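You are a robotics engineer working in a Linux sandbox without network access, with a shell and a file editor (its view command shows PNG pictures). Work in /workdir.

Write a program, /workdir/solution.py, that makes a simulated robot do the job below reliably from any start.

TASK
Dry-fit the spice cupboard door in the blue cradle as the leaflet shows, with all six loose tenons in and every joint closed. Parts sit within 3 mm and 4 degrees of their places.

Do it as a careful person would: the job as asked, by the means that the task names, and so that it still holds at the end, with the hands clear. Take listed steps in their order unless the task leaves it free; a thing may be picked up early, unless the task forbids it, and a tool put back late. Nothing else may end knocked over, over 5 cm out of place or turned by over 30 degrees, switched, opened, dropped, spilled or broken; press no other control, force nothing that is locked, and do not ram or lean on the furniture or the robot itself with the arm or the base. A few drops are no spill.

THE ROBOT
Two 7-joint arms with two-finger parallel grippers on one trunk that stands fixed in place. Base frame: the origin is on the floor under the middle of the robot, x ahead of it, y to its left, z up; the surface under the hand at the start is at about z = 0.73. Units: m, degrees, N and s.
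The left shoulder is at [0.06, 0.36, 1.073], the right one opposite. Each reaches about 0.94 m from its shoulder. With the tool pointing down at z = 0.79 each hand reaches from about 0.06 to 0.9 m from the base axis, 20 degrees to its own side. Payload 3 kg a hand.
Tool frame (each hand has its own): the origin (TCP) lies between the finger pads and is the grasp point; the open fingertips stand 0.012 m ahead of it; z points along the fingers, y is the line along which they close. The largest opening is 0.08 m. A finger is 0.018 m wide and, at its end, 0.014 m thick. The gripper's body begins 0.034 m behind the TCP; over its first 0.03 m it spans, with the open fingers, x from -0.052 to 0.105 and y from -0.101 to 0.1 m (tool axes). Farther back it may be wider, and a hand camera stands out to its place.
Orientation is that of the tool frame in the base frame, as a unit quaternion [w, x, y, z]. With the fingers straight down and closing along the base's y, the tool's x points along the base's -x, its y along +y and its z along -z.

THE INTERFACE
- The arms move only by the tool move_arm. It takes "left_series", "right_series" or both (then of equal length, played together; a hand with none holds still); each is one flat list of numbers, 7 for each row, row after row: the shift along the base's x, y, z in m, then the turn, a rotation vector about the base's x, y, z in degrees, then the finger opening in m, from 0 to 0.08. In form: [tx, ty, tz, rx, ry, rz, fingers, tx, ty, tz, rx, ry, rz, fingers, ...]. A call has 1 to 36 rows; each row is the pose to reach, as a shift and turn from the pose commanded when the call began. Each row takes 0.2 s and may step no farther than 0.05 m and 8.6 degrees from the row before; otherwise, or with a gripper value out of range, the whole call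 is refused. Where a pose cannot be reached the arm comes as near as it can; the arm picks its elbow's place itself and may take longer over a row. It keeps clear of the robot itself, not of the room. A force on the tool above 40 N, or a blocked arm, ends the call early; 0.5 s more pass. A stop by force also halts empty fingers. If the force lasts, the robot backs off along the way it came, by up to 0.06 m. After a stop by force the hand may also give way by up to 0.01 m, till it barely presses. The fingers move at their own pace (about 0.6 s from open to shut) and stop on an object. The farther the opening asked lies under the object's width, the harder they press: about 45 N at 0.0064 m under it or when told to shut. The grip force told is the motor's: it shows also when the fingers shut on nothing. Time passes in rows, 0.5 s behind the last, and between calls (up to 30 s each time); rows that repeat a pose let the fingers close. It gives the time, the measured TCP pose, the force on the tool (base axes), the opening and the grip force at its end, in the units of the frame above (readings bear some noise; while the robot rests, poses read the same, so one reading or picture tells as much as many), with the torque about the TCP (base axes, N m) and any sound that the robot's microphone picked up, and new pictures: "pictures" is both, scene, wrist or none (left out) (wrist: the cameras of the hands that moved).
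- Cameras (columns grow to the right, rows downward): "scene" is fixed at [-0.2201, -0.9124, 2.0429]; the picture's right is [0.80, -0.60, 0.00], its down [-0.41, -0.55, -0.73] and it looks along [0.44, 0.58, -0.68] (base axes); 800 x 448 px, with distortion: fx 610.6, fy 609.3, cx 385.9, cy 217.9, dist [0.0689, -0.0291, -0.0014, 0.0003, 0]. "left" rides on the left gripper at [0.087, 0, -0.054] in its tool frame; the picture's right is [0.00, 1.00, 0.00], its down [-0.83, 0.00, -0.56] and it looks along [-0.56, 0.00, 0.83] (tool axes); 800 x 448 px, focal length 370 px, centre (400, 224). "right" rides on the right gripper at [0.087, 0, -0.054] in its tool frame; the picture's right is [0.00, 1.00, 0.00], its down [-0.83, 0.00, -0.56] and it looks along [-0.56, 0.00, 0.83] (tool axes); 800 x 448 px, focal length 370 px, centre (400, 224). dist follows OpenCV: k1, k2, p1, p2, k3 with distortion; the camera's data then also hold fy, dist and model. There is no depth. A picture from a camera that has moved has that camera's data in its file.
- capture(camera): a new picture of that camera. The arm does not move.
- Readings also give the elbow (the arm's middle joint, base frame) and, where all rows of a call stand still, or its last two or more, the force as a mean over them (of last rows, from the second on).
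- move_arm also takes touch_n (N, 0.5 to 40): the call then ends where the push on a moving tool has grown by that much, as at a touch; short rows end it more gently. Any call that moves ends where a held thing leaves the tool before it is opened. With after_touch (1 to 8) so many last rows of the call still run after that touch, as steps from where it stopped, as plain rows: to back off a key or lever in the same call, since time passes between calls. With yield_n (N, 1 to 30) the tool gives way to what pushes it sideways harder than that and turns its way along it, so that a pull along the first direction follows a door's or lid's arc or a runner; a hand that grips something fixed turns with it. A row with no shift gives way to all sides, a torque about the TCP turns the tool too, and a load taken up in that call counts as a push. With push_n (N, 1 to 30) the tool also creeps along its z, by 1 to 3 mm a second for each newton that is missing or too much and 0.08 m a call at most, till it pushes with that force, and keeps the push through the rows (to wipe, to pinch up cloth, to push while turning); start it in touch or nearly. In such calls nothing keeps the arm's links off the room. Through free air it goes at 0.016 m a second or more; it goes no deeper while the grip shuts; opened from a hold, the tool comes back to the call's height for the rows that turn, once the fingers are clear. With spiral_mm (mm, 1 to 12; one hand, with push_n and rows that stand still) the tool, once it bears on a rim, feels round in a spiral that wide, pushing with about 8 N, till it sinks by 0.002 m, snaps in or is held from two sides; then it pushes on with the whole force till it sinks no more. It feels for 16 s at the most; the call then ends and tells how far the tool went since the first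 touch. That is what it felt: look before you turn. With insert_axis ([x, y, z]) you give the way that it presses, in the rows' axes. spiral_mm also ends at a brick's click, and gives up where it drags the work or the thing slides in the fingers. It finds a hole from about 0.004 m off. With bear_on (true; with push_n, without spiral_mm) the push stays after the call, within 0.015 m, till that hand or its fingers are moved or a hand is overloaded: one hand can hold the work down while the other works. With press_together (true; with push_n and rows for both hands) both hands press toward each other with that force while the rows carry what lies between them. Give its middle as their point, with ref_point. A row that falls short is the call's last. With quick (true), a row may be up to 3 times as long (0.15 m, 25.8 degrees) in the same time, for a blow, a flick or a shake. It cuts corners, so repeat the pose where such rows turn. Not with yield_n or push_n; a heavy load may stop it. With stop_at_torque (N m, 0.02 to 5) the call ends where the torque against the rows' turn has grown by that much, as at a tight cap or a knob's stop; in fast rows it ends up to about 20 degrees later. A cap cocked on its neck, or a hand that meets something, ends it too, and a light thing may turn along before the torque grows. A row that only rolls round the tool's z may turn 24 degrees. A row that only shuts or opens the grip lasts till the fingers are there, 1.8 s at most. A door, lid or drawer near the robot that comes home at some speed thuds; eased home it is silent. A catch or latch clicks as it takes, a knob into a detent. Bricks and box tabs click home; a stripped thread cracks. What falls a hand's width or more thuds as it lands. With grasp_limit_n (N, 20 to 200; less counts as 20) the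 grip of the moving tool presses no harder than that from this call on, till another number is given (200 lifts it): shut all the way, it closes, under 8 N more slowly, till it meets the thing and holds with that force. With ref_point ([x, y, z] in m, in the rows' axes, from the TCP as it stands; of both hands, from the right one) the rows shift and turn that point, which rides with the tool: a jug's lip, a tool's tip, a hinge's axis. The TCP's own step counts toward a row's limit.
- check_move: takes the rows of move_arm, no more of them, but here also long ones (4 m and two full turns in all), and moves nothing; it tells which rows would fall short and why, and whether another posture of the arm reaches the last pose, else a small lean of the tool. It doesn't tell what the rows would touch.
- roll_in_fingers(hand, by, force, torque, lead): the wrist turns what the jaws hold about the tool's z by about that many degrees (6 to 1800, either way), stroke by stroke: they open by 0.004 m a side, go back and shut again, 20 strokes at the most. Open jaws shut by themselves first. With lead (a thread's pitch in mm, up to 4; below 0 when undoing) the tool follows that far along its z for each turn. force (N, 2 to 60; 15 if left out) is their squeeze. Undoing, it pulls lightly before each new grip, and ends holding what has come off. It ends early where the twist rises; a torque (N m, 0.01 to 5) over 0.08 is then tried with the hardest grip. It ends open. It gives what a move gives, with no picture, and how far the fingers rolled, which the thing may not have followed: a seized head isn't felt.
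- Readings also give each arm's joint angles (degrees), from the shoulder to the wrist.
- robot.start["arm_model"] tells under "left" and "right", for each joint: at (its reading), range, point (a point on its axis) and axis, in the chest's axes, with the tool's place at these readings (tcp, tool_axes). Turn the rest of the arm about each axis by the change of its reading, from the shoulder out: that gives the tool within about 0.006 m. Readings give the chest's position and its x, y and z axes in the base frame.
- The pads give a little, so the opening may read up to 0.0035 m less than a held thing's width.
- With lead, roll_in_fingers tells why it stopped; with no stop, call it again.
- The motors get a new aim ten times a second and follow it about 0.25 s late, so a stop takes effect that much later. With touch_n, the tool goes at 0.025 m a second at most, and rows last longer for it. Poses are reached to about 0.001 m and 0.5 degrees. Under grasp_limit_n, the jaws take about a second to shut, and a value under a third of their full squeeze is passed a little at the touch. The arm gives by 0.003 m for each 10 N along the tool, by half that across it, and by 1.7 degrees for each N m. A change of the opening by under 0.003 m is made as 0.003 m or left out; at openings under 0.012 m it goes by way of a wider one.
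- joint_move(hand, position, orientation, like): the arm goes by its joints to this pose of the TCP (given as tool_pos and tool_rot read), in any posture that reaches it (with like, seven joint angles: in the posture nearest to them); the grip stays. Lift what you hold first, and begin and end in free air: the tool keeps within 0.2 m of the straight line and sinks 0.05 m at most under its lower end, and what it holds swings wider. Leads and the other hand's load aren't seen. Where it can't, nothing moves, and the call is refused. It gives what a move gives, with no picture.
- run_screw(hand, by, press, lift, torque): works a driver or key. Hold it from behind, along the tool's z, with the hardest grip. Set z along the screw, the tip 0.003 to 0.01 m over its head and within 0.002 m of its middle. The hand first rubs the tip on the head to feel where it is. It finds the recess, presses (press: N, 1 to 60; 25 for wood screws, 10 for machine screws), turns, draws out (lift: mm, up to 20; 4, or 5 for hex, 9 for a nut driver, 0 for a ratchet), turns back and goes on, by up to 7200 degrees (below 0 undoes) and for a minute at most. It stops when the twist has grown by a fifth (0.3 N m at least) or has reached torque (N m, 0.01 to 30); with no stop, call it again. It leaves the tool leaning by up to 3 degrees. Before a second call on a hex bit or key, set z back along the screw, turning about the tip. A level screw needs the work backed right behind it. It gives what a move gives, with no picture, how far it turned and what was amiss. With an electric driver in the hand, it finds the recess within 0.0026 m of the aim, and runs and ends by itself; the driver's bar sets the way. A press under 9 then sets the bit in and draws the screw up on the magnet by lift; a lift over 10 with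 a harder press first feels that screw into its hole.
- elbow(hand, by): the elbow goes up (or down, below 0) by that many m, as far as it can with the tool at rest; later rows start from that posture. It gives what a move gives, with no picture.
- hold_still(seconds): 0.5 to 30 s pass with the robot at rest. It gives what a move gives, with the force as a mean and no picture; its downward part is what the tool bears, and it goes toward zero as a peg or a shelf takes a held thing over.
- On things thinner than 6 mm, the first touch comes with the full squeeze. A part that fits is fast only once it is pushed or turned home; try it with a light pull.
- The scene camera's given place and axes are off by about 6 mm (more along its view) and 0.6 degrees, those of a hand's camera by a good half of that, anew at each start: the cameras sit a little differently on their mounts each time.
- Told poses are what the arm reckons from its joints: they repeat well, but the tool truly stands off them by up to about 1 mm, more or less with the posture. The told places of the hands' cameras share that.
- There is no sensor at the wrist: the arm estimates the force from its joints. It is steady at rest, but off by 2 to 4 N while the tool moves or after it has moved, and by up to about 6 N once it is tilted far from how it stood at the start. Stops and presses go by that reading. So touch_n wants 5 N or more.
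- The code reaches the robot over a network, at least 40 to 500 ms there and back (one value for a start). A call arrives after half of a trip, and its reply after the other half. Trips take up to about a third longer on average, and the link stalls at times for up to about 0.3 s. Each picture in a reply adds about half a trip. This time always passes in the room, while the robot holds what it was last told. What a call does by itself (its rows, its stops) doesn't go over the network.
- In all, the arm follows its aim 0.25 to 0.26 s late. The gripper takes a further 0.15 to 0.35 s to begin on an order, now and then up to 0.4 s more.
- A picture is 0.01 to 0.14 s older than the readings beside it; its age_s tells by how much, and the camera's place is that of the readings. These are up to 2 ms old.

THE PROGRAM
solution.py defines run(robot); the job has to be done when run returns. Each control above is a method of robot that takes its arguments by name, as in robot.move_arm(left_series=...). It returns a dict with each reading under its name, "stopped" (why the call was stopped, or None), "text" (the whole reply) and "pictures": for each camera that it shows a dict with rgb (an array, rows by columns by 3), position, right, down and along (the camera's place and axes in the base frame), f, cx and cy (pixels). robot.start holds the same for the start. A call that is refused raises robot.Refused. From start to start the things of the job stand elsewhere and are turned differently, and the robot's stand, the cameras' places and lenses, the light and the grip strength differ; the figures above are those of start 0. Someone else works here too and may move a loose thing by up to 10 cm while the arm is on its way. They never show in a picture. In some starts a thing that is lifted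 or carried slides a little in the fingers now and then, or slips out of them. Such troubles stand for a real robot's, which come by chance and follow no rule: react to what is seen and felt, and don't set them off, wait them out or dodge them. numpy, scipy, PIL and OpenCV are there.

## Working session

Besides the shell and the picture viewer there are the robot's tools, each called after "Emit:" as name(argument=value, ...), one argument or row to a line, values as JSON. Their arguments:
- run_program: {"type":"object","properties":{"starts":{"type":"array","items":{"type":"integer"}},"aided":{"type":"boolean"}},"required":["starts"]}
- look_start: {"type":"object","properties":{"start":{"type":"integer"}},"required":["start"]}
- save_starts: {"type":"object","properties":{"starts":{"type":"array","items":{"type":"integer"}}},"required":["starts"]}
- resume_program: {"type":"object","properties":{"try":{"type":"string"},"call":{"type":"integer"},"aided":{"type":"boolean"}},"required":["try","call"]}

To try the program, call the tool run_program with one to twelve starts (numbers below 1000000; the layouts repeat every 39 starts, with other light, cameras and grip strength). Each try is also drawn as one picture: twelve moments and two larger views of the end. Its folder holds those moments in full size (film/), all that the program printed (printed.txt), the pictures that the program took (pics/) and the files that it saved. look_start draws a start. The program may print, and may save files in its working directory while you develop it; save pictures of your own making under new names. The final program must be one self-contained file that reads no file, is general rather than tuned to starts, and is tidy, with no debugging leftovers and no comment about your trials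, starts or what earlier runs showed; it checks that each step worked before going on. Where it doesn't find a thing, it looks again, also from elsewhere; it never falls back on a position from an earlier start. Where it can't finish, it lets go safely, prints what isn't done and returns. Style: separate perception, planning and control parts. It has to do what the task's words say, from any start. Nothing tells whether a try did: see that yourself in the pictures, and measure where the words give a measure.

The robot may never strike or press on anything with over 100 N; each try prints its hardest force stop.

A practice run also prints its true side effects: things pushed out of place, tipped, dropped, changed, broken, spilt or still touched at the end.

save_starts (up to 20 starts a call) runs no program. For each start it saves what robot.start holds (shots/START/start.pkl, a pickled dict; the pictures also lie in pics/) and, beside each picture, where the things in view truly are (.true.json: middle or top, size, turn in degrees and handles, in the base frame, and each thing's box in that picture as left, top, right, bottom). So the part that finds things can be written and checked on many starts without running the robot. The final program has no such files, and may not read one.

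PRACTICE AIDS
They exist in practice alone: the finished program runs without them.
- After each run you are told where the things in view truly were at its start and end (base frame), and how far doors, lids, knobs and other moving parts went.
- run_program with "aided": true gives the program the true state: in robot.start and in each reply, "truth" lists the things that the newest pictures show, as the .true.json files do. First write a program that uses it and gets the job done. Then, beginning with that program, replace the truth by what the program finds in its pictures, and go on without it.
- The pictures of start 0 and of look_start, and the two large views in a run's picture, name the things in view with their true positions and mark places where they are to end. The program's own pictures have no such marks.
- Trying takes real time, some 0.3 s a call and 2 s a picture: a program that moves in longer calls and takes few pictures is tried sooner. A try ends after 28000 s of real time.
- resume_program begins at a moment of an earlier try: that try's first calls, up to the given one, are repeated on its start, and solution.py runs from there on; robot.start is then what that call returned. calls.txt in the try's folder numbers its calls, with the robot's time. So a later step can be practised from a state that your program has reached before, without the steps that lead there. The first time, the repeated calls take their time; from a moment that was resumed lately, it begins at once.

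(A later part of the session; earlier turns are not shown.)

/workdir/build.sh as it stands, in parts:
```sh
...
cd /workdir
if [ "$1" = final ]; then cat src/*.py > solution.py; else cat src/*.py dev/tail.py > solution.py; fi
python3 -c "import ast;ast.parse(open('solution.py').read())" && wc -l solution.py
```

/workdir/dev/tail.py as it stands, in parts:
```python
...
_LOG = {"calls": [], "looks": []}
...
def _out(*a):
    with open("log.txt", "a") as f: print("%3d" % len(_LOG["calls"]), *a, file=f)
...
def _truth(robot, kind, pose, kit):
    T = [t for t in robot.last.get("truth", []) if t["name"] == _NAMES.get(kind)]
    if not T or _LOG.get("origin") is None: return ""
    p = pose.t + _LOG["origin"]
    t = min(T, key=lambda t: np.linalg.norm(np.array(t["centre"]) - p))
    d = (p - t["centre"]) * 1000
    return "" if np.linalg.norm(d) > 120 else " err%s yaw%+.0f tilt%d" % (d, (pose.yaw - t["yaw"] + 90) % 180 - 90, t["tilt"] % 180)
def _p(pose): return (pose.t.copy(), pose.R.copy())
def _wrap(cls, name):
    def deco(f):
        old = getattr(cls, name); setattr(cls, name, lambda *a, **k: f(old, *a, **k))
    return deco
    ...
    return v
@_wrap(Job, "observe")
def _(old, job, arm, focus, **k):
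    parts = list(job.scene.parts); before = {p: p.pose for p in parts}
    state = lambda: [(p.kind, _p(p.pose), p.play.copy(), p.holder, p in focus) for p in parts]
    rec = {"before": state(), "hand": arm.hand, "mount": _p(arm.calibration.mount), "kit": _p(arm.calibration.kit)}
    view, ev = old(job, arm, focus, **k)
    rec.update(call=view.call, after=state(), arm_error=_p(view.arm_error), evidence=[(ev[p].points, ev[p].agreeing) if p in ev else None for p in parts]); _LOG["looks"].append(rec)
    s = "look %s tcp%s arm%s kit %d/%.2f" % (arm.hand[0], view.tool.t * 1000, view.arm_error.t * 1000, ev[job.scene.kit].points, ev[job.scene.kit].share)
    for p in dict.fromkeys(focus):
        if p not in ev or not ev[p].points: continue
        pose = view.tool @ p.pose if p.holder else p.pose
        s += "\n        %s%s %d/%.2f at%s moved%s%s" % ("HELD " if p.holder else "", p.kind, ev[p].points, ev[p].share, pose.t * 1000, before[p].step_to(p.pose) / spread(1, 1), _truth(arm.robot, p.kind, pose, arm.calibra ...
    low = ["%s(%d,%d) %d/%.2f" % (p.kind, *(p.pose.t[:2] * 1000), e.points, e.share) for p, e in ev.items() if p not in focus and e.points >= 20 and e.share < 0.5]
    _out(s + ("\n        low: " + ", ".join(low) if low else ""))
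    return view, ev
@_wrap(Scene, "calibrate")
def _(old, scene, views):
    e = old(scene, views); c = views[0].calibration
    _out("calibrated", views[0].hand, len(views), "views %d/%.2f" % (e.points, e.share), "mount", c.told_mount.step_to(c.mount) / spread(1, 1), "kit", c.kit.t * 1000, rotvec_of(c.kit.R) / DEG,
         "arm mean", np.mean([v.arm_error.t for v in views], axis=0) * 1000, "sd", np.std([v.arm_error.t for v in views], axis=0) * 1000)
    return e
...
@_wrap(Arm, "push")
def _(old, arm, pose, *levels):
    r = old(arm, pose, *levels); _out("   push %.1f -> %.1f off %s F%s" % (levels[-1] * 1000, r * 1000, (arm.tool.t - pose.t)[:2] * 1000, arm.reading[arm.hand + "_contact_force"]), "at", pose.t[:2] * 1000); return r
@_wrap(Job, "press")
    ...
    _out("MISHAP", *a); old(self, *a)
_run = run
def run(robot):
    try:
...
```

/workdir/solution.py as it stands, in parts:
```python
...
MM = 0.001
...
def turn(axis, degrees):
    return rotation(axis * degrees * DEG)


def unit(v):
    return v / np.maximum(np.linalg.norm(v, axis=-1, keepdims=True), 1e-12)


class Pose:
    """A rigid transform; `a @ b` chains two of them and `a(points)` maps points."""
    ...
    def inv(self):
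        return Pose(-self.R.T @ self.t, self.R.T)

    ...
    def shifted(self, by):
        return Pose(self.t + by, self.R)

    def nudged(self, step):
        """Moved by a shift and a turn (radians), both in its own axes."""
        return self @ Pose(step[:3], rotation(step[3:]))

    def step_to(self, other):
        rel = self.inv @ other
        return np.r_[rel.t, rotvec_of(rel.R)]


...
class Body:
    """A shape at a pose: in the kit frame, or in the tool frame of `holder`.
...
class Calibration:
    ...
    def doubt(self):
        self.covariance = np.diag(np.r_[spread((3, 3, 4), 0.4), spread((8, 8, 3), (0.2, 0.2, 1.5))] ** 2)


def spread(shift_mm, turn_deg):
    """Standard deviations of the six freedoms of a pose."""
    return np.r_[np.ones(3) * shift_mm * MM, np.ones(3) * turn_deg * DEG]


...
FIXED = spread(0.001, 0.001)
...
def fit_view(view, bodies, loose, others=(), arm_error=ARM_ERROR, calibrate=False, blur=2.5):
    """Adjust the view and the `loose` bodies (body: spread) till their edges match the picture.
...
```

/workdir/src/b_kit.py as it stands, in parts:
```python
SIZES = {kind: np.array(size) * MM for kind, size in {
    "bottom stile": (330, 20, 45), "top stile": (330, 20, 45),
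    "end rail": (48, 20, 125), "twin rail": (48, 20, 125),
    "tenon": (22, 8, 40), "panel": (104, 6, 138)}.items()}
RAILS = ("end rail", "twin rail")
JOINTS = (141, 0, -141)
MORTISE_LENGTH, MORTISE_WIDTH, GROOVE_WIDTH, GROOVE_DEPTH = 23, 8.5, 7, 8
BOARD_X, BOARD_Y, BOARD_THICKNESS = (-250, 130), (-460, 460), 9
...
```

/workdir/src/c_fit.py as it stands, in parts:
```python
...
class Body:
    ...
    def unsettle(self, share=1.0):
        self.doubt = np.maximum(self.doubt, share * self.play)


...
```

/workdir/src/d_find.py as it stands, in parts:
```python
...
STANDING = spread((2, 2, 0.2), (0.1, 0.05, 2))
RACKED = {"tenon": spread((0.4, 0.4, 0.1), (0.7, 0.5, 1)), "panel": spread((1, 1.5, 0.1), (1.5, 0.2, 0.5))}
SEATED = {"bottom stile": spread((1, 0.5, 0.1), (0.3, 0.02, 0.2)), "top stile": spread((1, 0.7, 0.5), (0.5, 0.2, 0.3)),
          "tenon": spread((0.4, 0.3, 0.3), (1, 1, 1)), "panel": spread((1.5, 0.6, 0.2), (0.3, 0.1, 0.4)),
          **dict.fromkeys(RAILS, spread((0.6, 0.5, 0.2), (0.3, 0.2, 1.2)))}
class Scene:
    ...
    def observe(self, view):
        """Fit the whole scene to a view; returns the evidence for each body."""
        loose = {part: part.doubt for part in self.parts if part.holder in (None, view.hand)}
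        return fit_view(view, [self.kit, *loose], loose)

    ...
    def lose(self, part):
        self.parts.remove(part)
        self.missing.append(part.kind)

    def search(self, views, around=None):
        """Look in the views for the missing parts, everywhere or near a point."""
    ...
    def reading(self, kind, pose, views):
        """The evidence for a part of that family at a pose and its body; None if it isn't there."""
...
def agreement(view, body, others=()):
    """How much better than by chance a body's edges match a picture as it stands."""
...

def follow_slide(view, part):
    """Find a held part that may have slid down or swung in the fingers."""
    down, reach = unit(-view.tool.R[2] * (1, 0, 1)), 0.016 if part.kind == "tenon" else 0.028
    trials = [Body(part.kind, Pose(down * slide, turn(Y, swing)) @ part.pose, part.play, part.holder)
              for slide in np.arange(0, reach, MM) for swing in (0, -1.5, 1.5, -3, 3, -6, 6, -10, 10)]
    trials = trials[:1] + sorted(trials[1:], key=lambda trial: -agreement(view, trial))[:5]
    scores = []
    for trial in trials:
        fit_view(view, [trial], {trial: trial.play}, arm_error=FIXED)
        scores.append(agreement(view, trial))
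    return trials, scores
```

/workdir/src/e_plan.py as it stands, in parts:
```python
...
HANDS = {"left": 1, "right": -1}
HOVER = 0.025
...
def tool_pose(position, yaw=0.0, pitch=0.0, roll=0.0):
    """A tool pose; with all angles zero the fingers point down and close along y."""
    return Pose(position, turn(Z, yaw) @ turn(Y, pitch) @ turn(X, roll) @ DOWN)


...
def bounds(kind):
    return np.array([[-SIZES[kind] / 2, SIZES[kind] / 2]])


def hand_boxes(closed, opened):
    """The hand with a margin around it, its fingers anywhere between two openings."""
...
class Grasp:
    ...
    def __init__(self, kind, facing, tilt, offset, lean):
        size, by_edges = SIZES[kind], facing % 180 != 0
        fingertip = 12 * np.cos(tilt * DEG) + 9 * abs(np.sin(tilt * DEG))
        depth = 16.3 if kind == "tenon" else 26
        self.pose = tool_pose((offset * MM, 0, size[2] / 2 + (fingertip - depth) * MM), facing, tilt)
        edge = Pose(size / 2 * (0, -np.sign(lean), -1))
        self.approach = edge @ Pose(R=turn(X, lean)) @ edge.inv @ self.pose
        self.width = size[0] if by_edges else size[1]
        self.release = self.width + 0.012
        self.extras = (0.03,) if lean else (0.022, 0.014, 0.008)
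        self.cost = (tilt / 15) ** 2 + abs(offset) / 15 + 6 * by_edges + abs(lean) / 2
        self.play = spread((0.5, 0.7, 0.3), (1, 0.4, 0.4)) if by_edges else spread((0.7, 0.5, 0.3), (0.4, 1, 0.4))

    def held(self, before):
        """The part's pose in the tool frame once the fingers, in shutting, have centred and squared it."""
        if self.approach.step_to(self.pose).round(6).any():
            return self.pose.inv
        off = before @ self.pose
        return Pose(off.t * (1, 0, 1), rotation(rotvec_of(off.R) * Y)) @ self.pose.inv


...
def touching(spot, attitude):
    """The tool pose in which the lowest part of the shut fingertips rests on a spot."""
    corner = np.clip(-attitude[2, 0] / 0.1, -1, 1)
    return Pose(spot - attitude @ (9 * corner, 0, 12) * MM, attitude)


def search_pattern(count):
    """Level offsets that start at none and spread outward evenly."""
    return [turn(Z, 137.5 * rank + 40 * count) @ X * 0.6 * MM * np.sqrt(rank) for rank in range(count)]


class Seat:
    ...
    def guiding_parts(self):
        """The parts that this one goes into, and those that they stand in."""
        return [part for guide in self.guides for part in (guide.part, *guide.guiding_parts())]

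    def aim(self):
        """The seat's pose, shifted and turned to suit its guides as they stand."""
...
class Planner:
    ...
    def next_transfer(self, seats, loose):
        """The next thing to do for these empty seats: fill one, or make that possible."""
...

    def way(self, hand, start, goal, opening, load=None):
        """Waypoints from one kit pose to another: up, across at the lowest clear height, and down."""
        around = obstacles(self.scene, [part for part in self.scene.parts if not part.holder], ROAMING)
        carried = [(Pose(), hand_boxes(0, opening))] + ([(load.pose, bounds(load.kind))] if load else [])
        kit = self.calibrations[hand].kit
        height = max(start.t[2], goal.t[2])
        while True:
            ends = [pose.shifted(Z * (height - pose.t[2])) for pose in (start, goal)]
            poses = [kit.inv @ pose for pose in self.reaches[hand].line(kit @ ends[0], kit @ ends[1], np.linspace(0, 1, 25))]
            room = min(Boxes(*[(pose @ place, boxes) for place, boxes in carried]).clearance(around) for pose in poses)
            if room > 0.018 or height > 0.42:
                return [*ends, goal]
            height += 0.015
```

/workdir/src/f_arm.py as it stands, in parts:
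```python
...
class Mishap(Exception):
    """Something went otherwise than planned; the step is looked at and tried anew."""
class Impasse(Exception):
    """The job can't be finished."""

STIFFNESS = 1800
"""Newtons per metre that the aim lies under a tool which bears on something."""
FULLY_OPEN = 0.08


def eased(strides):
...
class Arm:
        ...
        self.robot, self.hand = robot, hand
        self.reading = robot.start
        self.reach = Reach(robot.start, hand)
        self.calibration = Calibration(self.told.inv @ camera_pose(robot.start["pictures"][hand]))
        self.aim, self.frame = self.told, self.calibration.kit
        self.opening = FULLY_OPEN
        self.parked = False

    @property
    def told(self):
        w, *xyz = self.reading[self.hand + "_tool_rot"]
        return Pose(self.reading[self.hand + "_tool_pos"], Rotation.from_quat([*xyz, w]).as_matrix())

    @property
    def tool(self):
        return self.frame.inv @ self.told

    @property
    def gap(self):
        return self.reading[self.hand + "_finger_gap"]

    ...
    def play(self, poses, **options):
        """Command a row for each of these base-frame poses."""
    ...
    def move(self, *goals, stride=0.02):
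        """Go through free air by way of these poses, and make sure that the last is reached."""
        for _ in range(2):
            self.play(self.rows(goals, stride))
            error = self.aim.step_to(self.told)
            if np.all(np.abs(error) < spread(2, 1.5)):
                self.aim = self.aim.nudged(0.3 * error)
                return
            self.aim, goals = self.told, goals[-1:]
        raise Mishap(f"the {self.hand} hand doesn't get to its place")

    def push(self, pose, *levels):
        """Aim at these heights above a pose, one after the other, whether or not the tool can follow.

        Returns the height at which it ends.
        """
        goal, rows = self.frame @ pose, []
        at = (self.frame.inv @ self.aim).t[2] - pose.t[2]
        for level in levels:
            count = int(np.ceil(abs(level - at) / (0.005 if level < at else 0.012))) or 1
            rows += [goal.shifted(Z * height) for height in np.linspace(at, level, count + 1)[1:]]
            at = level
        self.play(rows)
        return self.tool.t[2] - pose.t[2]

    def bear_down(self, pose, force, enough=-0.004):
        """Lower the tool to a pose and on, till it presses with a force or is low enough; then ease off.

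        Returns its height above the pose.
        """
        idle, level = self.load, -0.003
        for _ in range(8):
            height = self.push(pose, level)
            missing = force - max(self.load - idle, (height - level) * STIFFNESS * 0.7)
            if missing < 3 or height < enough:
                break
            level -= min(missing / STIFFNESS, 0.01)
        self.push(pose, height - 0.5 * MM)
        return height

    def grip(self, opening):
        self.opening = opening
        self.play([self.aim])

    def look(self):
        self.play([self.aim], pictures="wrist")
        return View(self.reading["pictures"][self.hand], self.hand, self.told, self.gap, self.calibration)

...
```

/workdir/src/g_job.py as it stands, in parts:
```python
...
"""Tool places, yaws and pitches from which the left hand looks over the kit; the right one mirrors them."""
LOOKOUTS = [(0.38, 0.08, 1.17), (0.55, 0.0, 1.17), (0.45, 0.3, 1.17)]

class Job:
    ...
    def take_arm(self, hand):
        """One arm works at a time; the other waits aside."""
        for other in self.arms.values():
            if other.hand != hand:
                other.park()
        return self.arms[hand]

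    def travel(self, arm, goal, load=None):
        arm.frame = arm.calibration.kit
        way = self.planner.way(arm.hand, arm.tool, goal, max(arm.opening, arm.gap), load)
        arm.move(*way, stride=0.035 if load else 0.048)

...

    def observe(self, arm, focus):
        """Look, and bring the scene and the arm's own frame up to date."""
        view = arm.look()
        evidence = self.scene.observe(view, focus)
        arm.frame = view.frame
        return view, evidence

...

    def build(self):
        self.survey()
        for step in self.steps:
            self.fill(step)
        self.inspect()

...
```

```bash
cd /workdir && python3 - <<'EOF'
def sub(f, old, new, count=1):
    s=open(f).read(); assert s.count(old)>=1, (f, old); open(f,'w').write(s.replace(old,new,count))
d='src/d_find.py'; e='src/e_plan.py'; f='src/f_arm.py'; g='src/g_job.py'
s=open(d).read(); s=s[:s.index('def follow_slide')]+'''def follow_slide(view, part):
    """Bring up to date the pose of a held part, which may have slid down or swung in the fingers."""
    down = unit(-view.tool.R[2] * (1, 0, 1))
    trials = {Body(part.kind, Pose(down * slide, turn(Y, swing)) @ part.pose, part.play, part.holder):
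              (slide > 0) + 0.5 * abs(swing)
              for slide in np.arange(0, GRIP_DEPTHS[part.kind], MM) for swing in (0, -1.5, 1.5, -3, 3, -6, 6, -10, 10)}

    def merit(trial):
        return agreement(view, trial) - trials[trial]

    finalists = dict.fromkeys([next(iter(trials)), *sorted(trials, key=merit)[-5:]])
    for trial in finalists:
        fit_view(view, [trial], {trial: trial.play}, arm_error=FIXED)
    part.pose = max(finalists, key=merit).pose
    part.unsettle(0.5)
'''
open(d,'w').write(s)
sub('src/b_kit.py','RAILS = ("end rail", "twin rail")\n','RAILS = ("end rail", "twin rail")\nGRIP_DEPTHS = {kind: 16.3 * MM if kind == "tenon" else 26 * MM for kind in SIZES}\n')
sub(e,'''        depth = 16.3 if kind == "tenon" else 26
        self.pose = tool_pose((offset * MM, 0, size[2] / 2 + (fingertip - depth) * MM), facing, tilt)''',
'''        self.pose = tool_pose((offset * MM, 0, size[2] / 2 + fingertip * MM - GRIP_DEPTHS[kind]), facing, tilt)''')
sub(e,'''        carried = [(Pose(), hand_boxes(0, opening))] + ([(load.pose, bounds(load.kind))] if load else [])
''','''        carried = [(Pose(), hand_boxes(0, opening))]
        if load:
            carried.append((load.pose, bounds(load.kind) - np.array([Z, 0 * Z]) * GRIP_DEPTHS[load.kind] / 3))
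''')
sub(f,'''STIFFNESS = 1800
"""Newtons per metre that the aim lies under a tool which bears on something."""
''','''STIFFNESS = 1800
"""Newtons per metre that the aim lies under a tool which bears on something."""
SPLAY = 0.22
"""How far such a tool is driven away from the shoulder, for each length that it gives way upward."""
''')
sub(f,'''    @property
    def load(self):
        """The upward force on the tool."""
        return self.reading[self.hand + "_contact_force"][2]
''','''    @property
    def force(self):
        return np.array(self.reading[self.hand + "_contact_force"])
''')
sub(f,'''            self.aim, goals = self.told, goals[-1:]
''','''            self.aim, goals = self.told, goals[-1:]
            if np.linalg.norm(self.force) > 9:
                raise Mishap(f"the {self.hand} hand has met something")
''')
sub(f,'''    def push(self, pose, *levels):
        """Aim at these heights above a pose, one after the other, whether or not the tool can follow.

        Returns the height at which it ends.
        """
        goal, rows = self.frame @ pose, []
''','''    def push(self, pose, *levels, contact=-np.inf):
        """Aim at these heights above a pose, one after the other, whether or not the tool can follow.

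        `contact` is the height at which it is expected to bear on something. Returns the height at which it ends.
        """
        goal, rows = self.frame @ pose, []
        inward = unit((self.reach.shoulder - goal.t) * (1, 1, 0))
''')
sub(f,'''            rows += [goal.shifted(Z * height) for height in np.linspace(at, level, count + 1)[1:]]
''','''            rows += [goal.shifted(Z * height + inward * SPLAY * max(contact - height, 0))
                     for height in np.linspace(at, level, count + 1)[1:]]
''')
sub(f,'''        idle, level = self.load, -0.003
        for _ in range(8):
            height = self.push(pose, level)
            missing = force - max(self.load - idle, (height - level) * STIFFNESS * 0.7)
''','''        idle, level, height = self.force[2], -0.003, 0.001
        for _ in range(8):
            height = self.push(pose, level, contact=height)
            missing = force - max(self.force[2] - idle, (height - level) * STIFFNESS * 0.7)
''')
sub(f,'''        self.push(pose, height - 0.5 * MM)
''','''        self.push(pose, height - 0.5 * MM, contact=height)
''')
s=open(g).read()
a=s.index('    def observe(self, arm, focus):'); 
s=s[:a]+'''    def observe(self, arm):
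        """Look, and bring the scene and the arm's own frame up to date."""
        view = arm.look()
        for part in self.scene.parts:
            if part.holder == arm.hand:
                follow_slide(view, part)
        evidence = self.scene.observe(view)
        arm.frame = view.frame
        bottom = self.seats[0]
        if bottom.part:
            bottom.part.pose = bottom.pose.nudged(np.clip(bottom.pose.step_to(bottom.part.pose), -CRADLE_PLAY, CRADLE_PLAY))
        return view, evidence

    # ---- taking ----

    def sight(self, arm, part):
        """Make sure that a part about to be taken stands where it is thought to."""
        part.unsettle()
        view, evidence = self.observe(arm)
        if evidence[part].denies or (part.kind not in RACKED and not evidence[part].confirms):
            self.scene.lose(part)
            self.scene.search([view], part.pose.t)
            raise Mishap(f"the {part.kind} isn't where it was")

    def pick(self, arm, transfer):
        part, grasp = transfer.part, transfer.grasp

        def above(height):
            return (part.pose @ grasp.approach).shifted(Z * height)

        arm.opening = transfer.opening
        self.travel(arm, above(0.045))
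        self.sight(arm, part)
        arm.move(above(0.035), above(0))
        if part.kind not in RACKED:
            self.sight(arm, part)
            arm.move(above(0))
        arm.grip(0)
        if not -0.004 < arm.gap - grasp.width < 0.0015:
            arm.grip(transfer.opening)
            self.scene.lose(part)
            raise Mishap(f"the fingers didn't close on the {part.kind}")
        out = part.pose.R[:, 2]
        part.put(grasp.held(arm.tool.inv @ part.pose), grasp.play, arm.hand)
        arm.move(arm.tool.shifted(out * 0.035), stride=0.012)

    # ---- placing ----

    def insert(self, arm, transfer):
        """Bring the held part to its seat and into its guides; returns the tool's pose with the part home."""
        part, seat = transfer.part, transfer.seat

        def home(lift=0.0):
            return (seat.aim() @ transfer.flip @ part.pose.inv).shifted(Z * lift)

        self.travel(arm, home(seat.depth + HOVER), part)
        for taps in (5, 9, 20):
            self.observe(arm)
            arm.move(home(seat.depth + 0.015), home(seat.depth + 0.005), stride=0.012)
            self.observe(arm)
            for offset in search_pattern(taps):
                pose, clear, under = home().shifted(offset), seat.depth + 0.004, seat.depth - seat.probe
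                if not seat.depth or arm.push(pose, clear, clear, under) < under + 0.003:
                    return pose
                arm.push(pose, clear)
            arm.move(home(seat.depth + HOVER))
            for guide in seat.guiding_parts():
                guide.unsettle()
        raise Mishap(f"the {part.kind} doesn't go into its place")

    def place(self, arm, transfer):
        part, seat = transfer.part, transfer.seat
        home = self.insert(arm, transfer)
        if seat.depth > 0.05:
            arm.play(arm.rows([home.shifted(Z * 0.014)], 0.015))
        if part.kind == "tenon":
            arm.push(home, arm.push(home, 0.002) - MM)
        else:
            arm.bear_down(home, min(seat.force, 15), enough=MM)
        arm.grip(transfer.grasp.release)
        part.put(seat.aim(), SEATED[part.kind] if seat.depth else STANDING)
        if seat in self.seats:
            seat.part = part
            self.drive_home(arm, seat, home)
        arm.opening = 0.04
        arm.move(home.shifted(Z * 0.055))
        for guide in seat.guiding_parts():
            guide.unsettle(0.5)
        self.observe(arm)

    def drive_home(self, arm, seat, tool):
        """Press a part that is in its guides home, harder and at other spots if it stays proud."""
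        top = seat.part.pose.shifted(Z * SIZES[seat.kind][2] / 2)
        middle = top.inv(tool.t)[0]
        for along, force in ((0, seat.force), (1, seat.force * 1.15), (-1, seat.force * 1.15)):
            spot = top((middle + along * 0.006, 0, 0))
            if self.press(arm, seat, spot, tool.R, force) < HOME:
                return

    def press(self, arm, seat, spot, attitude, force):
        """Press on a spot with the shut fingers; returns how far it stays above its proper height."""
        touch = touching(spot, attitude)
        arm.move(touch.shifted(Z * 0.016))
        if arm.opening:
            arm.grip(0)
        proud = arm.bear_down(touch, force)
        arm.move(touch.shifted(Z * 0.016))
        if proud < -0.003:
            raise Mishap(f"the {seat.name} isn't in its place")
        return proud

    def close_joints(self):
        """Press the top stile down over each rail; returns how far the worst joint stays open."""
        top, gaps = self.seats[-1], []
        for joint in (JOINTS[0], JOINTS[2], JOINTS[1]):
            spot = top.part.pose.t * (1, 0, 0) + (0, joint * MM, top.pose.t[2] + SIZES[top.kind][2] / 2)
            hand, attitude = self.planner.pressing(spot)
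            arm = self.take_arm(hand)
            arm.opening = 0.04
            self.travel(arm, touching(spot, attitude).shifted(Z * 0.04))
            self.observe(arm)
            gaps.append(self.press(arm, top, spot, attitude, 30))
        return max(gaps)

    # ---- the job ----

    def recover(self, arm, transfer):
        """Get the hand clear after a mishap and find out where things are."""
        part = transfer.part
        if part.holder and arm.gap > transfer.grasp.width - 0.004:
            raise Impasse(f"the {part.kind} can't be put in")
        if part.holder:
            self.scene.lose(part)
        arm.opening = FULLY_OPEN if part.holder else arm.opening
        arm.move(arm.tool.shifted(Z * 0.05))
        arm.opening = FULLY_OPEN
        self.search()

    def fill(self, step):
        """Do one step of the leaflet."""
        for _ in range(len(step) + 8):
            seats = [seat for seat in step if seat.part is None]
            if not seats:
                return
            transfer = self.planner.next_transfer(seats, self.loose)
            if transfer is None:
                raise Impasse(f"there is no way to get the {seats[0].name} into place")
            arm = self.take_arm(transfer.hand)
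            try:
                self.pick(arm, transfer)
                self.place(arm, transfer)
            except Mishap as mishap:
                print(mishap)
                self.recover(arm, transfer)
        raise Impasse(f"the {step[0].kind} step keeps going wrong")

    def inspect(self):
        for _ in range(3):
            if self.close_joints() < HOME:
                break
        arm = self.take_arm("left")
        for y in (0.1, -0.05):
            arm.opening = FULLY_OPEN
            self.travel(arm, tool_pose((-0.09, y, 0.27), 0, -20))
            self.observe(arm)

'''+s[s.index('    def build(self):'):]
s=s.replace('''LOOKOUTS = [''','''CRADLE_PLAY = spread((1.2, 0.9, 0.2), (3, 0.1, 0.4))
HOME = 1.0 * MM
"""How far a part may stand above its place and still count as home."""
LOOKOUTS = [''')
open(g,'w').write(s)
sub(e,'''    def way(self, hand''','''    def pressing(self, spot):
        """The hand and the tool's attitude with which to press on a spot in the open."""
        attitudes = [tool_pose(spot, yaw, pitch) for yaw in range(0, 360, 45) for pitch in (0, -10, 10, -20, 20)]
        costs = {(hand, i): strain + pose.lean % 180 * 0 + (180 - pose.lean) / 5 for hand in HANDS
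                 for i, (pose, strain) in enumerate(zip(attitudes, self.strain(hand, attitudes, 0.05)))}
        hand, i = min(costs, key=costs.get)
        return hand, attitudes[i].R

    def way(self, hand''')
sub(e,'pose.lean % 180 * 0 + ','')
t='dev/tail.py'
s=open(t).read()
a=s.index('@_wrap(Job, "observe")'); b=s.index('@_wrap(Scene, "calibrate")')
s=s[:a]+'''@_wrap(Job, "observe")
def _(old, job, arm, *a, **k):
    parts = list(job.scene.parts); before = {p: p.pose for p in parts}
    focus = [p for p in parts if p.holder == arm.hand or (not p.holder and np.any(p.doubt > 0.45 * p.play) and np.linalg.norm((p.pose.t - arm.tool.t)[:2]) < 0.05)]
    state = lambda: [(p.kind, _p(p.pose), p.play.copy(), p.holder, p in focus, p.doubt.copy()) for p in parts]
    rec = {"before": state(), "hand": arm.hand, "mount": _p(arm.calibration.mount), "kit": _p(arm.calibration.kit)}
    view, ev = old(job, arm, *a, **k)
    rec.update(call=view.call, after=state(), arm_error=_p(view.arm_error), evidence=[(ev[p].points, ev[p].agreeing) if p in ev else None for p in parts]); _LOG["looks"].append(rec)
    s = "look %s tcp%s arm%s kit %d/%.2f" % (arm.hand[0], view.tool.t * 1000, view.arm_error.t * 1000, ev[job.scene.kit].points, ev[job.scene.kit].share)
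    for p in dict.fromkeys(focus):
        if p not in ev or not ev[p].points: continue
        pose = view.tool @ p.pose if p.holder else p.pose
        moved = before[p].step_to(p.pose) / spread(1, 1)
        s += "\\n        %s%s%s %d/%.2f at%s moved%s%s" % ("SLID " if p.holder and abs(moved[2]) > 1.5 else "", "HELD " if p.holder else "", p.kind, ev[p].points, ev[p].share, pose.t * 1000, moved, _truth(arm.robot, p.kind, pose, arm.calibration.kit))
    low = ["%s(%d,%d) %d/%.2f" % (p.kind, *(p.pose.t[:2] * 1000), e.points, e.share) for p, e in ev.items() if p not in focus and e.points >= 20 and e.share < 0.5]
    _out(s + ("\\n        low: " + ", ".join(low) if low else ""))
    return view, ev
'''+s[b:]
s=s.replace('''def _(old, arm, pose, *levels):
    r = old(arm, pose, *levels);''','''def _(old, arm, pose, *levels, **k):
    r = old(arm, pose, *levels, **k);''')
s=s.replace('''_run = run
''','''@_wrap(Job, "recover")
def _(old, job, arm, t):
    _out("NOTE recover", t.part.kind, "held" if t.part.holder else "", "tool", arm.tool.t * 1000, "gap %.1f" % (arm.gap * 1000), "clock", arm.robot.last["clock"])
    return old(job, arm, t)
@_wrap(Job, "fill")
def _(old, job, step):
    step = [s for s in step if all(g.part for g in s.guides)]
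    try:
        if step: old(job, step)
    except Impasse as e:
        _out("NOTE impasse", e)
        if any(p.holder for p in job.scene.parts): raise
@_wrap(Job, "inspect")
def _(old, job):
    if job.seats[-1].part: old(job)
_run = run
''')
open(t,'w').write(s)
EOF
./build.sh && python3 -m pyflakes solution.py 2>/dev/null | head; python3 dev/plantest.py 0 5 4 | cut -c1-200
```

```text
1640 solution.py
0 [0.68 0.06] L | L-20 L L-10 | L L R | R-20 R | L-10 R R+10 | L | 0s
5 [ 0.79 -0.04] R-10 | [L-10 twi>(-120,390)] L-30 R-10 R | L-10 Le+20 Re-10 | R-30@-25 R-10 | [R ten>(-200,-60)] L-10 R-10 R | R-10 | 0s
4 [0.73 0.11] L | L L L-10 | L Le+10 L | [R-20 pan>(0,-70)] L R-20 | L L-10 R | L | 0s
```

Emit:
run_program(
  starts=[100,101,102,103,104,105,106,107],
  aided=true,
)

```text
start 100: the program ran to its end; ended at 297 s after 93 calls; force stops 0; side effects: none; picture: runs/013_start100/film.png
truly, at the start (base frame, m): grooved stile middle [0.495, 0.16, 0.765], turned -90.0 degrees; grooved stile middle [0.565, 0.16, 0.765], turned -90.0 degrees; end rail middle [0.658, 0.516, 0.801], turned -159.0 degrees; twin groove rail middle [0.453, 0.388, 0.801], turned -103.0 degrees; end rail middle [0.773, 0.26, 0.801], turned 132.0 degrees; painted door panel middle [0.672, -0.13, 0.812], turned -90.0 degrees; painted door panel middle [0.732, -0.13, 0.812], turned -90.0 degrees; loose tenon middle [0.505, -0.085, 0.763], turned -90.0 degrees; loose tenon middle [0.505, -0.132, 0.763], turned -90.0 degrees; loose tenon middle [0.505, -0.179, 0.763], turned -90.0 degrees; loose tenon middle [0.56, -0.085, 0.763], turned -90.0 degrees; loose tenon middle [0.56, -0.132, 0.763], turned -90.0 degrees; loose tenon middle [0.56, -0.179, 0.763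], turned -90.0 degrees; electric cross screwdriver middle [0.879, -0.067, 0.889], turned -90.0 degrees; cross screwdriver middle [0.88, -0.151, 0.831], turned -90.0 degrees; door cradle middle [0.685, 0.16, 0.757], turned -90.0 degrees
truly, at the end (base frame, m): grooved stile middle [0.495, 0.16, 0.765], turned -90.0 degrees; grooved stile middle [0.565, 0.16, 0.765], turned -90.0 degrees; end rail middle [0.658, 0.516, 0.801], turned -159.0 degrees; twin groove rail middle [0.453, 0.388, 0.801], turned -103.0 degrees; end rail middle [0.773, 0.26, 0.801], turned 132.0 degrees; painted door panel middle [0.672, -0.13, 0.812], turned -90.0 degrees; painted door panel middle [0.732, -0.13, 0.812], turned -90.0 degrees; loose tenon middle [0.505, -0.085, 0.763], turned -90.0 degrees; loose tenon middle [0.505, -0.132, 0.763], turned -90.0 degrees; loose tenon middle [0.505, -0.179, 0.763], turned -90.0 degrees; loose tenon middle [0.56, -0.085, 0.763], turned -90.0 degrees; loose tenon middle [0.56, -0.132, 0.763], turned -90.0 degrees; loose tenon middle [0.56, -0.179, 0.763], turned -90.0 degrees
truly, parts that move: way bar (green end pushed in: it drives in; red: o slides from -5 (shut) to 5 (open) mm: 5 at the start, 5 to 5 on the way, 5 at the end
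the bottom stile isn't where it was
the bottom stile isn't where it was
the bottom stile isn't where it was
the bottom stile isn't where it was
the bottom stile isn't where it was
the bottom stile isn't where it was
the bottom stile isn't where it was
the bottom stile isn't where it was
the bottom stile isn't where it was
The door is dry-fitted in the cradle.

start 101: the program ran to its end; ended at 759 s after 460 calls; force stops 0; side effects: door stile is still touched; picture: runs/013_start101/film.png
truly, at the start (base frame, m): grooved stile middle [0.505, 0.182, 0.761], turned 89.0 degrees; grooved stile middle [0.615, 0.11, 0.765], turned -90.0 degrees; end rail middle [0.51, 0.381, 0.801], turned -14.0 degrees; twin groove rail middle [0.81, 0.378, 0.801], turned 116.0 degrees; end rail middle [0.701, 0.461, 0.801], turned -154.0 degrees; painted door panel middle [0.722, -0.18, 0.812], turned -90.0 degrees; painted door panel middle [0.782, -0.18, 0.812], turned -90.0 degrees; loose tenon middle [0.555, -0.135, 0.763], turned -90.0 degrees; loose tenon middle [0.555, -0.182, 0.763], turned -90.0 degrees; loose tenon middle [0.555, -0.229, 0.763], turned -90.0 degrees; loose tenon middle [0.61, -0.135, 0.763], turned -90.0 degrees; loose tenon middle [0.61, -0.182, 0.763], turned -90.0 degrees; loose tenon middle [0.61, -0.229, 0.763], turned -90.0 degrees; electric cross screwdriver middle [0.929, -0.117, 0.889], turned -90.0 degrees; cross screwdriver middle [0.93, -0.201, 0.831], turned -90.0 degrees; door kit board middle [0.675, 0.11, 0.75], turned -90.0 degrees
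truly, at the end (base frame, m): grooved stile middle [0.736, 0.111, 0.773], turned 90.0 degrees; grooved stile middle [0.337, 0.502, 1.11], turned -45.0 degrees; end rail middle [0.736, -0.03, 0.858], turned 90.0 degrees; twin groove rail middle [0.735, 0.11, 0.858], turned 90.0 degrees; end rail middle [0.736, 0.251, 0.858], turned -90.0 degrees; painted door panel middle [0.736, 0.182, 0.857], turned -90.0 degrees; painted door panel middle [0.736, 0.042, 0.857], turned -90.0 degrees; loose tenon middle [0.735, 0.251, 0.92], turned -90.0 degrees; loose tenon middle [0.735, 0.11, 0.92], turned -89.0 degrees; loose tenon middle [0.736, -0.031, 0.92], turned -90.0 degrees
truly, parts that move: way bar (green end pushed in: it drives in; red: o slides from -5 (shut) to 5 (open) mm: 5 at the start, 5 to 5 on the way, 5 at the end
the top stile doesn't go into its place
Stopped: the top stile can't be put in.
Not done: top stile

start 102: the program ran to its end; ended at 588 s after 351 calls; force stops 0; side effects: door panel is still touched; picture: runs/013_start102/film.png
truly, at the start (base frame, m): grooved stile middle [0.445, -0.04, 0.765], turned -90.0 degrees; grooved stile middle [0.515, -0.04, 0.765], turned -90.0 degrees; end rail middle [0.693, 0.247, 0.801], turned 57.0 degrees; twin groove rail middle [0.746, 0.075, 0.801], turned -41.0 degrees; end rail middle [0.41, 0.208, 0.801], turned -128.0 degrees; painted door panel middle [0.622, -0.33, 0.812], turned -90.0 degrees; painted door panel middle [0.682, -0.33, 0.812], turned -90.0 degrees; loose tenon middle [0.455, -0.285, 0.763], turned -90.0 degrees; loose tenon middle [0.455, -0.332, 0.763], turned -90.0 degrees; loose tenon middle [0.455, -0.379, 0.763], turned -90.0 degrees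; loose tenon middle [0.51, -0.285, 0.763], turned -90.0 degrees; loose tenon middle [0.51, -0.332, 0.763], turned -90.0 degrees; loose tenon middle [0.51, -0.379, 0.763], turned -90.0 degrees; door cradle middle [0.635, -0.04, 0.757], turned -90.0 degrees; door kit board middle [0.575, -0.04, 0.75], turned -90.0 degrees; door leaflet middle [0.895, 0.089, 0.863], turned -90.0 degrees
truly, at the end (base frame, m): grooved stile middle [0.636, -0.039, 0.773], turned -90.0 degrees; grooved stile middle [0.515, -0.04, 0.765], turned -90.0 degrees; end rail middle [0.633, 0.19, 0.797], turned 90.0 degrees; twin groove rail middle [0.636, -0.038, 0.858], turned -89.0 degrees; end rail middle [0.636, -0.179, 0.858], turned 90.0 degrees; painted door panel middle [0.635, 0.047, 0.873], turned -89.0 degrees; painted door panel middle [0.346, -0.494, 1.065], turned -135.0 degrees; loose tenon middle [0.455, -0.332, 0.763], turned -90.0 degrees; loose tenon middle [0.455, -0.379, 0.763], turned -90.0 degrees; loose tenon middle [0.636, 0.103, 0.795], turned -90.0 degrees; loose tenon middle [0.636, -0.18, 0.795], turned 90.0 degrees; loose tenon middle [0.51, -0.379, 0.763], turned -90.0 degrees
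truly, parts that move: way bar (green end pushed in: it drives in; red: o slides from -5 (shut) to 5 (open) mm: 5 at the start, 5 to 5 on the way, 5 at the end
the panel doesn't go into its place
Stopped: the panel can't be put in.
Not done: right panel, upper left tenon, upper middle tenon, upper right tenon, top stile

start 103: the program ran to its end; ended at 434 s after 198 calls; force stops 1, the hardest at 48 N; side effects: none; picture: runs/013_start103/film.png
truly, at the start (base frame, m): grooved stile middle [0.545, 0.01, 0.765], turned -90.0 degrees; grooved stile middle [0.615, 0.01, 0.765], turned -90.0 degrees; end rail middle [0.515, 0.315, 0.801], turned 23.0 degrees; twin groove rail middle [0.84, 0.13, 0.801], turned -111.0 degrees; end rail middle [0.829, 0.211, 0.801], turned -159.0 degrees; painted door panel middle [0.722, -0.28, 0.812], turned -90.0 degrees; painted door panel middle [0.782, -0.28, 0.812], turned -90.0 degrees; loose tenon middle [0.555, -0.235, 0.763], turned -90.0 degrees; loose tenon middle [0.555, -0.282, 0.763], turned -90.0 degrees; loose tenon middle [0.555, -0.329, 0.763], turned -90.0 degrees; loose tenon middle [0.61, -0.235, 0.763], turned -90.0 degrees; loose tenon middle [0.61, -0.282, 0.763], turned -90.0 degrees; loose tenon middle [0.61, -0.329, 0.763], turned -90.0 degrees; door kit board middle [0.675, 0.01, 0.75], turned -90.0 degrees; door cradle middle [0.735, 0.01, 0.757], turned -90.0 degrees; electric cross screwdriver middle [0.929, -0.217, 0.889], turned -90.0 degrees
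truly, at the end (base frame, m): grooved stile middle [0.735, 0.009, 0.773], turned -90.0 degrees; grooved stile middle [0.615, 0.01, 0.765], turned -90.0 degrees; end rail middle [0.735, -0.131, 0.858], turned 90.0 degrees; painted door panel middle [0.722, -0.28, 0.812], turned -90.0 degrees; painted door panel middle [0.782, -0.28, 0.812], turned -90.0 degrees; loose tenon middle [0.555, -0.236, 0.763], turned -89.0 degrees; loose tenon middle [0.555, -0.282, 0.763], turned -90.0 degrees; loose tenon middle [0.555, -0.329, 0.763], turned -90.0 degrees; loose tenon middle [0.61, -0.235, 0.763], turned -90.0 degrees; loose tenon middle [0.61, -0.282, 0.763], turned -90.0 degrees; loose tenon middle [0.61, -0.329, 0.763], turned -90.0 degrees; electric cross screwdriver middle [0.929, -0.217, 0.889], turned -90.0 degrees; way bar (green end pushed in: it drives in; red: o middle [0.924, -0.217, 0.838], slid to 0.005 (shut -0.005, open 0.005); door cradle middle [0.735, 0.01, 0.757], turned -90.0 degrees; door kit board middle [0.675, 0.01, 0.75], turned -90.0 degrees; electric cross screwdriver shaft middle [0.93, -0.217, 0.785], turned to 0.0 degrees (shut 0.0, open 360.0)
truly, parts that move: way bar (green end pushed in: it drives in; red: o slides from -5 (shut) to 5 (open) mm: 5 at the start, 5 to 5 on the way, 5 at the end; electric cross screwdriver shaft turns from 0 (shut) to 360 (open) degrees: 0 at the start, 0 to 0 on the way, 0 at the end
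the left hand has met something
the left hand has met something
the left hand has met something
the left hand has met something
the left hand has met something
the left hand has met something
the left arm was stopped: stopped in row 7 (left hand): the force on the tool passed its limit at 48 N (the readings are from after the stop); the commanded pose is now the measured one
the left hand has met something
the left hand has met something
the left hand has met something
the end rail isn't where it was
the twin rail isn't where it was
Traceback (most recent call last):
  File "solution.py", line 1636, in run
    _run(_Robot(robot))
    ~~~~^^^^^^^^^^^^^^^
  File "solution.py", line 1512, in run
    job.build()
    ~~~~~~~~~^^
  File "solution.py", line 1501, in build
    self.fill(step)
    ~~~~~~~~~^^^^^^
  File "solution.py", line 1566, in <lambda>
    old = getattr(cls, name); setattr(cls, name, lambda *a, **k: f(old, *a, **k))
                                                                 ~^^^^^^^^^^^^^^
  File "solution.py", line 1626, in _
    if step: old(job, step)
             ~~~^^^^^^^^^^^
  File "solution.py", line 1476, in fill
    transfer = self.planner.next_transfer(seats, self.loose)
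  File "solution.py", line 1042, in next_transfer
    first = min((part for part, _ in pairs), key=lambda part: np.abs(part.pose.t[:2] / (1, 2.5)).max())
ValueError: min() iterable argument is empty

start 104: the program ran to its end; ended at 429 s after 215 calls; force stops 0; side effects: none; picture: runs/013_start104/film.png
truly, at the start (base frame, m): grooved stile middle [0.495, 0.16, 0.765], turned -90.0 degrees; grooved stile middle [0.565, 0.16, 0.765], turned -90.0 degrees; end rail middle [0.577, 0.498, 0.801], turned -45.0 degrees; twin groove rail middle [0.48, 0.445, 0.801], turned -60.0 degrees; end rail middle [0.542, 0.364, 0.801], turned 160.0 degrees; painted door panel middle [0.675, -0.13, 0.812], turned -90.0 degrees; painted door panel middle [0.735, -0.13, 0.812], turned -90.0 degrees; loose tenon middle [0.505, -0.085, 0.763], turned -90.0 degrees; loose tenon middle [0.505, -0.132, 0.763], turned -90.0 degrees; loose tenon middle [0.505, -0.179, 0.763], turned -90.0 degrees; loose tenon middle [0.56, -0.085, 0.763], turned -90.0 degrees; loose tenon middle [0.56, -0.132, 0.763], turned -90.0 degrees; loose tenon middle [0.56, -0.179, 0.763], turned -90.0 degrees; door kit board middle [0.625, 0.16, 0.75], turned -90.0 degrees; door cradle middle [0.685, 0.16, 0.757], turned -90.0 degrees; cross screwdriver middle [0.88, -0.151, 0.831], turned -90.0 degrees
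truly, at the end (base frame, m): grooved stile middle [0.685, 0.16, 0.773], turned -90.0 degrees; grooved stile middle [0.565, 0.16, 0.765], turned -90.0 degrees; end rail middle [0.686, 0.301, 0.858], turned -90.0 degrees; twin groove rail middle [0.549, 0.411, 0.795], turned -10.0 degrees; end rail middle [0.685, 0.018, 0.858], turned 90.0 degrees; painted door panel middle [0.675, -0.13, 0.812], turned -90.0 degrees; loose tenon middle [0.685, 0.16, 0.795], turned -90.0 degrees; loose tenon middle [0.686, 0.019, 0.795], turned -90.0 degrees; loose tenon middle [0.56, -0.085, 0.763], turned -90.0 degrees; loose tenon middle [0.56, -0.132, 0.763], turned -90.0 degrees; loose tenon middle [0.56, -0.179, 0.763], turned -90.0 degrees; door kit board middle [0.625, 0.16, 0.75], turned -90.0 degrees; door cradle middle [0.685, 0.16, 0.757], turned -90.0 degrees
truly, parts that move: way bar (green end pushed in: it drives in; red: o slides from -5 (shut) to 5 (open) mm: 5 at the start, 5 to 5 on the way, 5 at the end; electric cross screwdriver shaft turns from 0 (shut) to 360 (open) degrees: 0 at the start, 0 to 0 on the way, 0 at the end
the left arm was stopped: stopped in row 5 (left hand): the held thing left the tool; the commanded pose is now the measured one
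the left arm was stopped: stopped in row 12 (left hand): the held thing left the tool; the commanded pose is now the measured one
Traceback (most recent call last):
  File "solution.py", line 1636, in run
    _run(_Robot(robot))
    ~~~~^^^^^^^^^^^^^^^
  File "solution.py", line 1512, in run
    job.build()
    ~~~~~~~~~^^
  File "solution.py", line 1501, in build
    self.fill(step)
    ~~~~~~~~~^^^^^^
  File "solution.py", line 1566, in <lambda>
    old = getattr(cls, name); setattr(cls, name, lambda *a, **k: f(old, *a, **k))
                                                                 ~^^^^^^^^^^^^^^
  File "solution.py", line 1626, in _
    if step: old(job, step)
             ~~~^^^^^^^^^^^
  File "solution.py", line 1476, in fill
    transfer = self.planner.next_transfer(seats, self.loose)
  File "solution.py", line 1042, in next_transfer
    first = min((part for part, _ in pairs), key=lambda part: np.abs(part.pose.t[:2] / (1, 2.5)).max())
ValueError: min() iterable argument is empty

start 105: the program ran to its end; ended at 690 s after 422 calls; force stops 0; side effects: none; picture: runs/013_start105/film.png
truly, at the start (base frame, m): grooved stile middle [0.545, -0.04, 0.765], turned -90.0 degrees; grooved stile middle [0.615, -0.04, 0.765], turned -90.0 degrees; end rail middle [0.772, 0.263, 0.801], turned 54.0 degrees; twin groove rail middle [0.728, 0.329, 0.801], turned 58.0 degrees; end rail middle [0.824, 0.21, 0.801], turned -178.0 degrees; painted door panel middle [0.722, -0.33, 0.812], turned -90.0 degrees; painted door panel middle [0.782, -0.33, 0.812], turned -90.0 degrees; loose tenon middle [0.555, -0.285, 0.763], turned -90.0 degrees; loose tenon middle [0.555, -0.332, 0.763], turned -90.0 degrees; loose tenon middle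 [0.555, -0.379, 0.763], turned -90.0 degrees; loose tenon middle [0.61, -0.285, 0.763], turned -90.0 degrees; loose tenon middle [0.61, -0.332, 0.763], turned -90.0 degrees; loose tenon middle [0.61, -0.379, 0.763], turned -90.0 degrees; door kit board middle [0.675, -0.04, 0.75], turned -90.0 degrees; door cradle middle [0.735, -0.04, 0.757], turned -90.0 degrees
truly, at the end (base frame, m): grooved stile middle [0.735, -0.039, 0.773], turned -90.0 degrees; grooved stile middle [0.735, -0.039, 0.943], turned -90.0 degrees; end rail middle [0.735, -0.18, 0.858], turned 90.0 degrees; twin groove rail middle [0.736, -0.039, 0.858], turned 90.0 degrees; end rail middle [0.736, 0.101, 0.858], turned -90.0 degrees; painted door panel middle [0.735, 0.031, 0.857], turned -90.0 degrees; painted door panel middle [0.735, -0.107, 0.857], turned -90.0 degrees
truly, parts that move: way bar (green end pushed in: it drives in; red: o slides from -5 (shut) to 5 (open) mm: 5 at the start, 5 to 5 on the way, 5 at the end; electric cross screwdriver shaft turns from 0 (shut) to 360 (open) degrees: 0 at the start, 0 to 0 on the way, 0 at the end
The door is dry-fitted in the cradle.

start 106: the program ran to its end; ended at 662 s after 365 calls; force stops 1, the hardest at 40 N; side effects: none; picture: runs/013_start106/film.png
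truly, at the start (base frame, m): grooved stile middle [0.322, 0.1, 0.752], turned 90.0 degrees; grooved stile middle [0.465, 0.11, 0.765], turned -90.0 degrees; end rail middle [0.628, 0.425, 0.801], turned 26.0 degrees; twin groove rail middle [0.683, 0.296, 0.801], turned -174.0 degrees; end rail middle [0.391, 0.413, 0.801], turned 97.0 degrees; painted door panel middle [0.572, -0.18, 0.812], turned -90.0 degrees; painted door panel middle [0.632, -0.18, 0.812], turned -90.0 degrees; loose tenon middle [0.405, -0.135, 0.763], turned -90.0 degrees; loose tenon middle [0.405, -0.182, 0.763], turned -90.0 degrees; loose tenon middle [0.405, -0.229, 0.763], turned -90.0 degrees; loose tenon middle [0.46, -0.135, 0.763], turned -90.0 degrees; loose tenon middle [0.46, -0.182, 0.763], turned -90.0 degrees; loose tenon middle [0.46, -0.229, 0.763], turned -90.0 degrees; door leaflet middle [0.83, 0.201, 0.863], turned -90.0 degrees; cross screwdriver middle [0.78, -0.201, 0.831], turned -90.0 degrees; door cradle middle [0.585, 0.11, 0.757], turned -90.0 degrees
truly, at the end (base frame, m): grooved stile middle [0.585, 0.109, 0.773], turned 90.0 degrees; grooved stile middle [0.585, 0.109, 0.943], turned -90.0 degrees; end rail middle [0.586, 0.251, 0.858], turned -90.0 degrees; twin groove rail middle [0.585, 0.109, 0.858], turned 89.0 degrees; end rail middle [0.585, -0.032, 0.858], turned 90.0 degrees; painted door panel middle [0.585, 0.179, 0.857], turned -90.0 degrees; painted door panel middle [0.585, 0.039, 0.857], turned -90.0 degrees
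truly, parts that move: way bar (green end pushed in: it drives in; red: o slides from -5 (shut) to 5 (open) mm: 5 at the start, 5 to 5 on the way, 5 at the end
the left arm was stopped: stopped in row 2 (left hand): the force on the tool passed its limit at 40 N (the readings are from after the stop); the commanded pose is now the measured one
The door is dry-fitted in the cradle.

start 107: the program ran to its end; ended at 582 s after 318 calls; force stops 1, the hardest at 55 N; side effects: door panel is still touched; picture: runs/013_start107/film.png
truly, at the start (base frame, m): grooved stile middle [0.545, 0.11, 0.765], turned -90.0 degrees; grooved stile middle [0.615, 0.11, 0.765], turned -90.0 degrees; end rail middle [0.67, 0.447, 0.801], turned -98.0 degrees; twin groove rail middle [0.503, 0.357, 0.801], turned -109.0 degrees; end rail middle [0.843, 0.269, 0.801], turned -19.0 degrees; painted door panel middle [0.722, -0.18, 0.812], turned -90.0 degrees; painted door panel middle [0.782, -0.18, 0.812], turned -90.0 degrees; loose tenon middle [0.555, -0.135, 0.763], turned -90.0 degrees; loose tenon middle [0.555, -0.182, 0.763], turned -90.0 degrees; loose tenon middle [0.555, -0.229, 0.763], turned -90.0 degrees; loose tenon middle [0.61, -0.135, 0.763], turned -90.0 degrees; loose tenon middle [0.61, -0.182, 0.763], turned -90.0 degrees; loose tenon middle [0.61, -0.229, 0.763], turned -90.0 degrees; door kit board middle [0.675, 0.11, 0.75], turned -90.0 degrees; door cradle middle [0.735, 0.11, 0.757], turned -90.0 degrees; electric cross screwdriver middle [0.929, -0.117, 0.889], turned -90.0 degrees
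truly, at the end (base frame, m): grooved stile middle [0.735, 0.109, 0.773], turned -90.0 degrees; grooved stile middle [0.615, 0.11, 0.765], turned -90.0 degrees; end rail middle [0.738, -0.12, 0.796], turned -90.0 degrees; twin groove rail middle [0.736, 0.037, 0.829], turned -90.0 degrees; end rail middle [0.735, 0.259, 0.862], turned -90.0 degrees; painted door panel middle [0.735, 0.163, 0.873], turned -89.0 degrees; painted door panel middle [0.323, -0.516, 1.076], turned -135.0 degrees; loose tenon middle [0.735, 0.11, 0.796], turned -88.0 degrees; loose tenon middle [0.61, -0.135, 0.763], turned -90.0 degrees; loose tenon middle [0.61, -0.182, 0.763], turned -90.0 degrees; loose tenon middle [0.61, -0.229, 0.763], turned -90.0 degrees
truly, parts that move: way bar (green end pushed in: it drives in; red: o slides from -5 (shut) to 5 (open) mm: 5 at the start, 5 to 5 on the way, 5 at the end
the left hand doesn't get to its place
the right arm was stopped: stopped in row 9 (right hand): the force on the tool passed its limit at 55 N (the readings are from after the stop); the commanded pose is now the measured one
Stopped: the panel can't be put in.
Not done: right panel, upper left tenon, upper middle tenon, upper right tenon, top stile
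```

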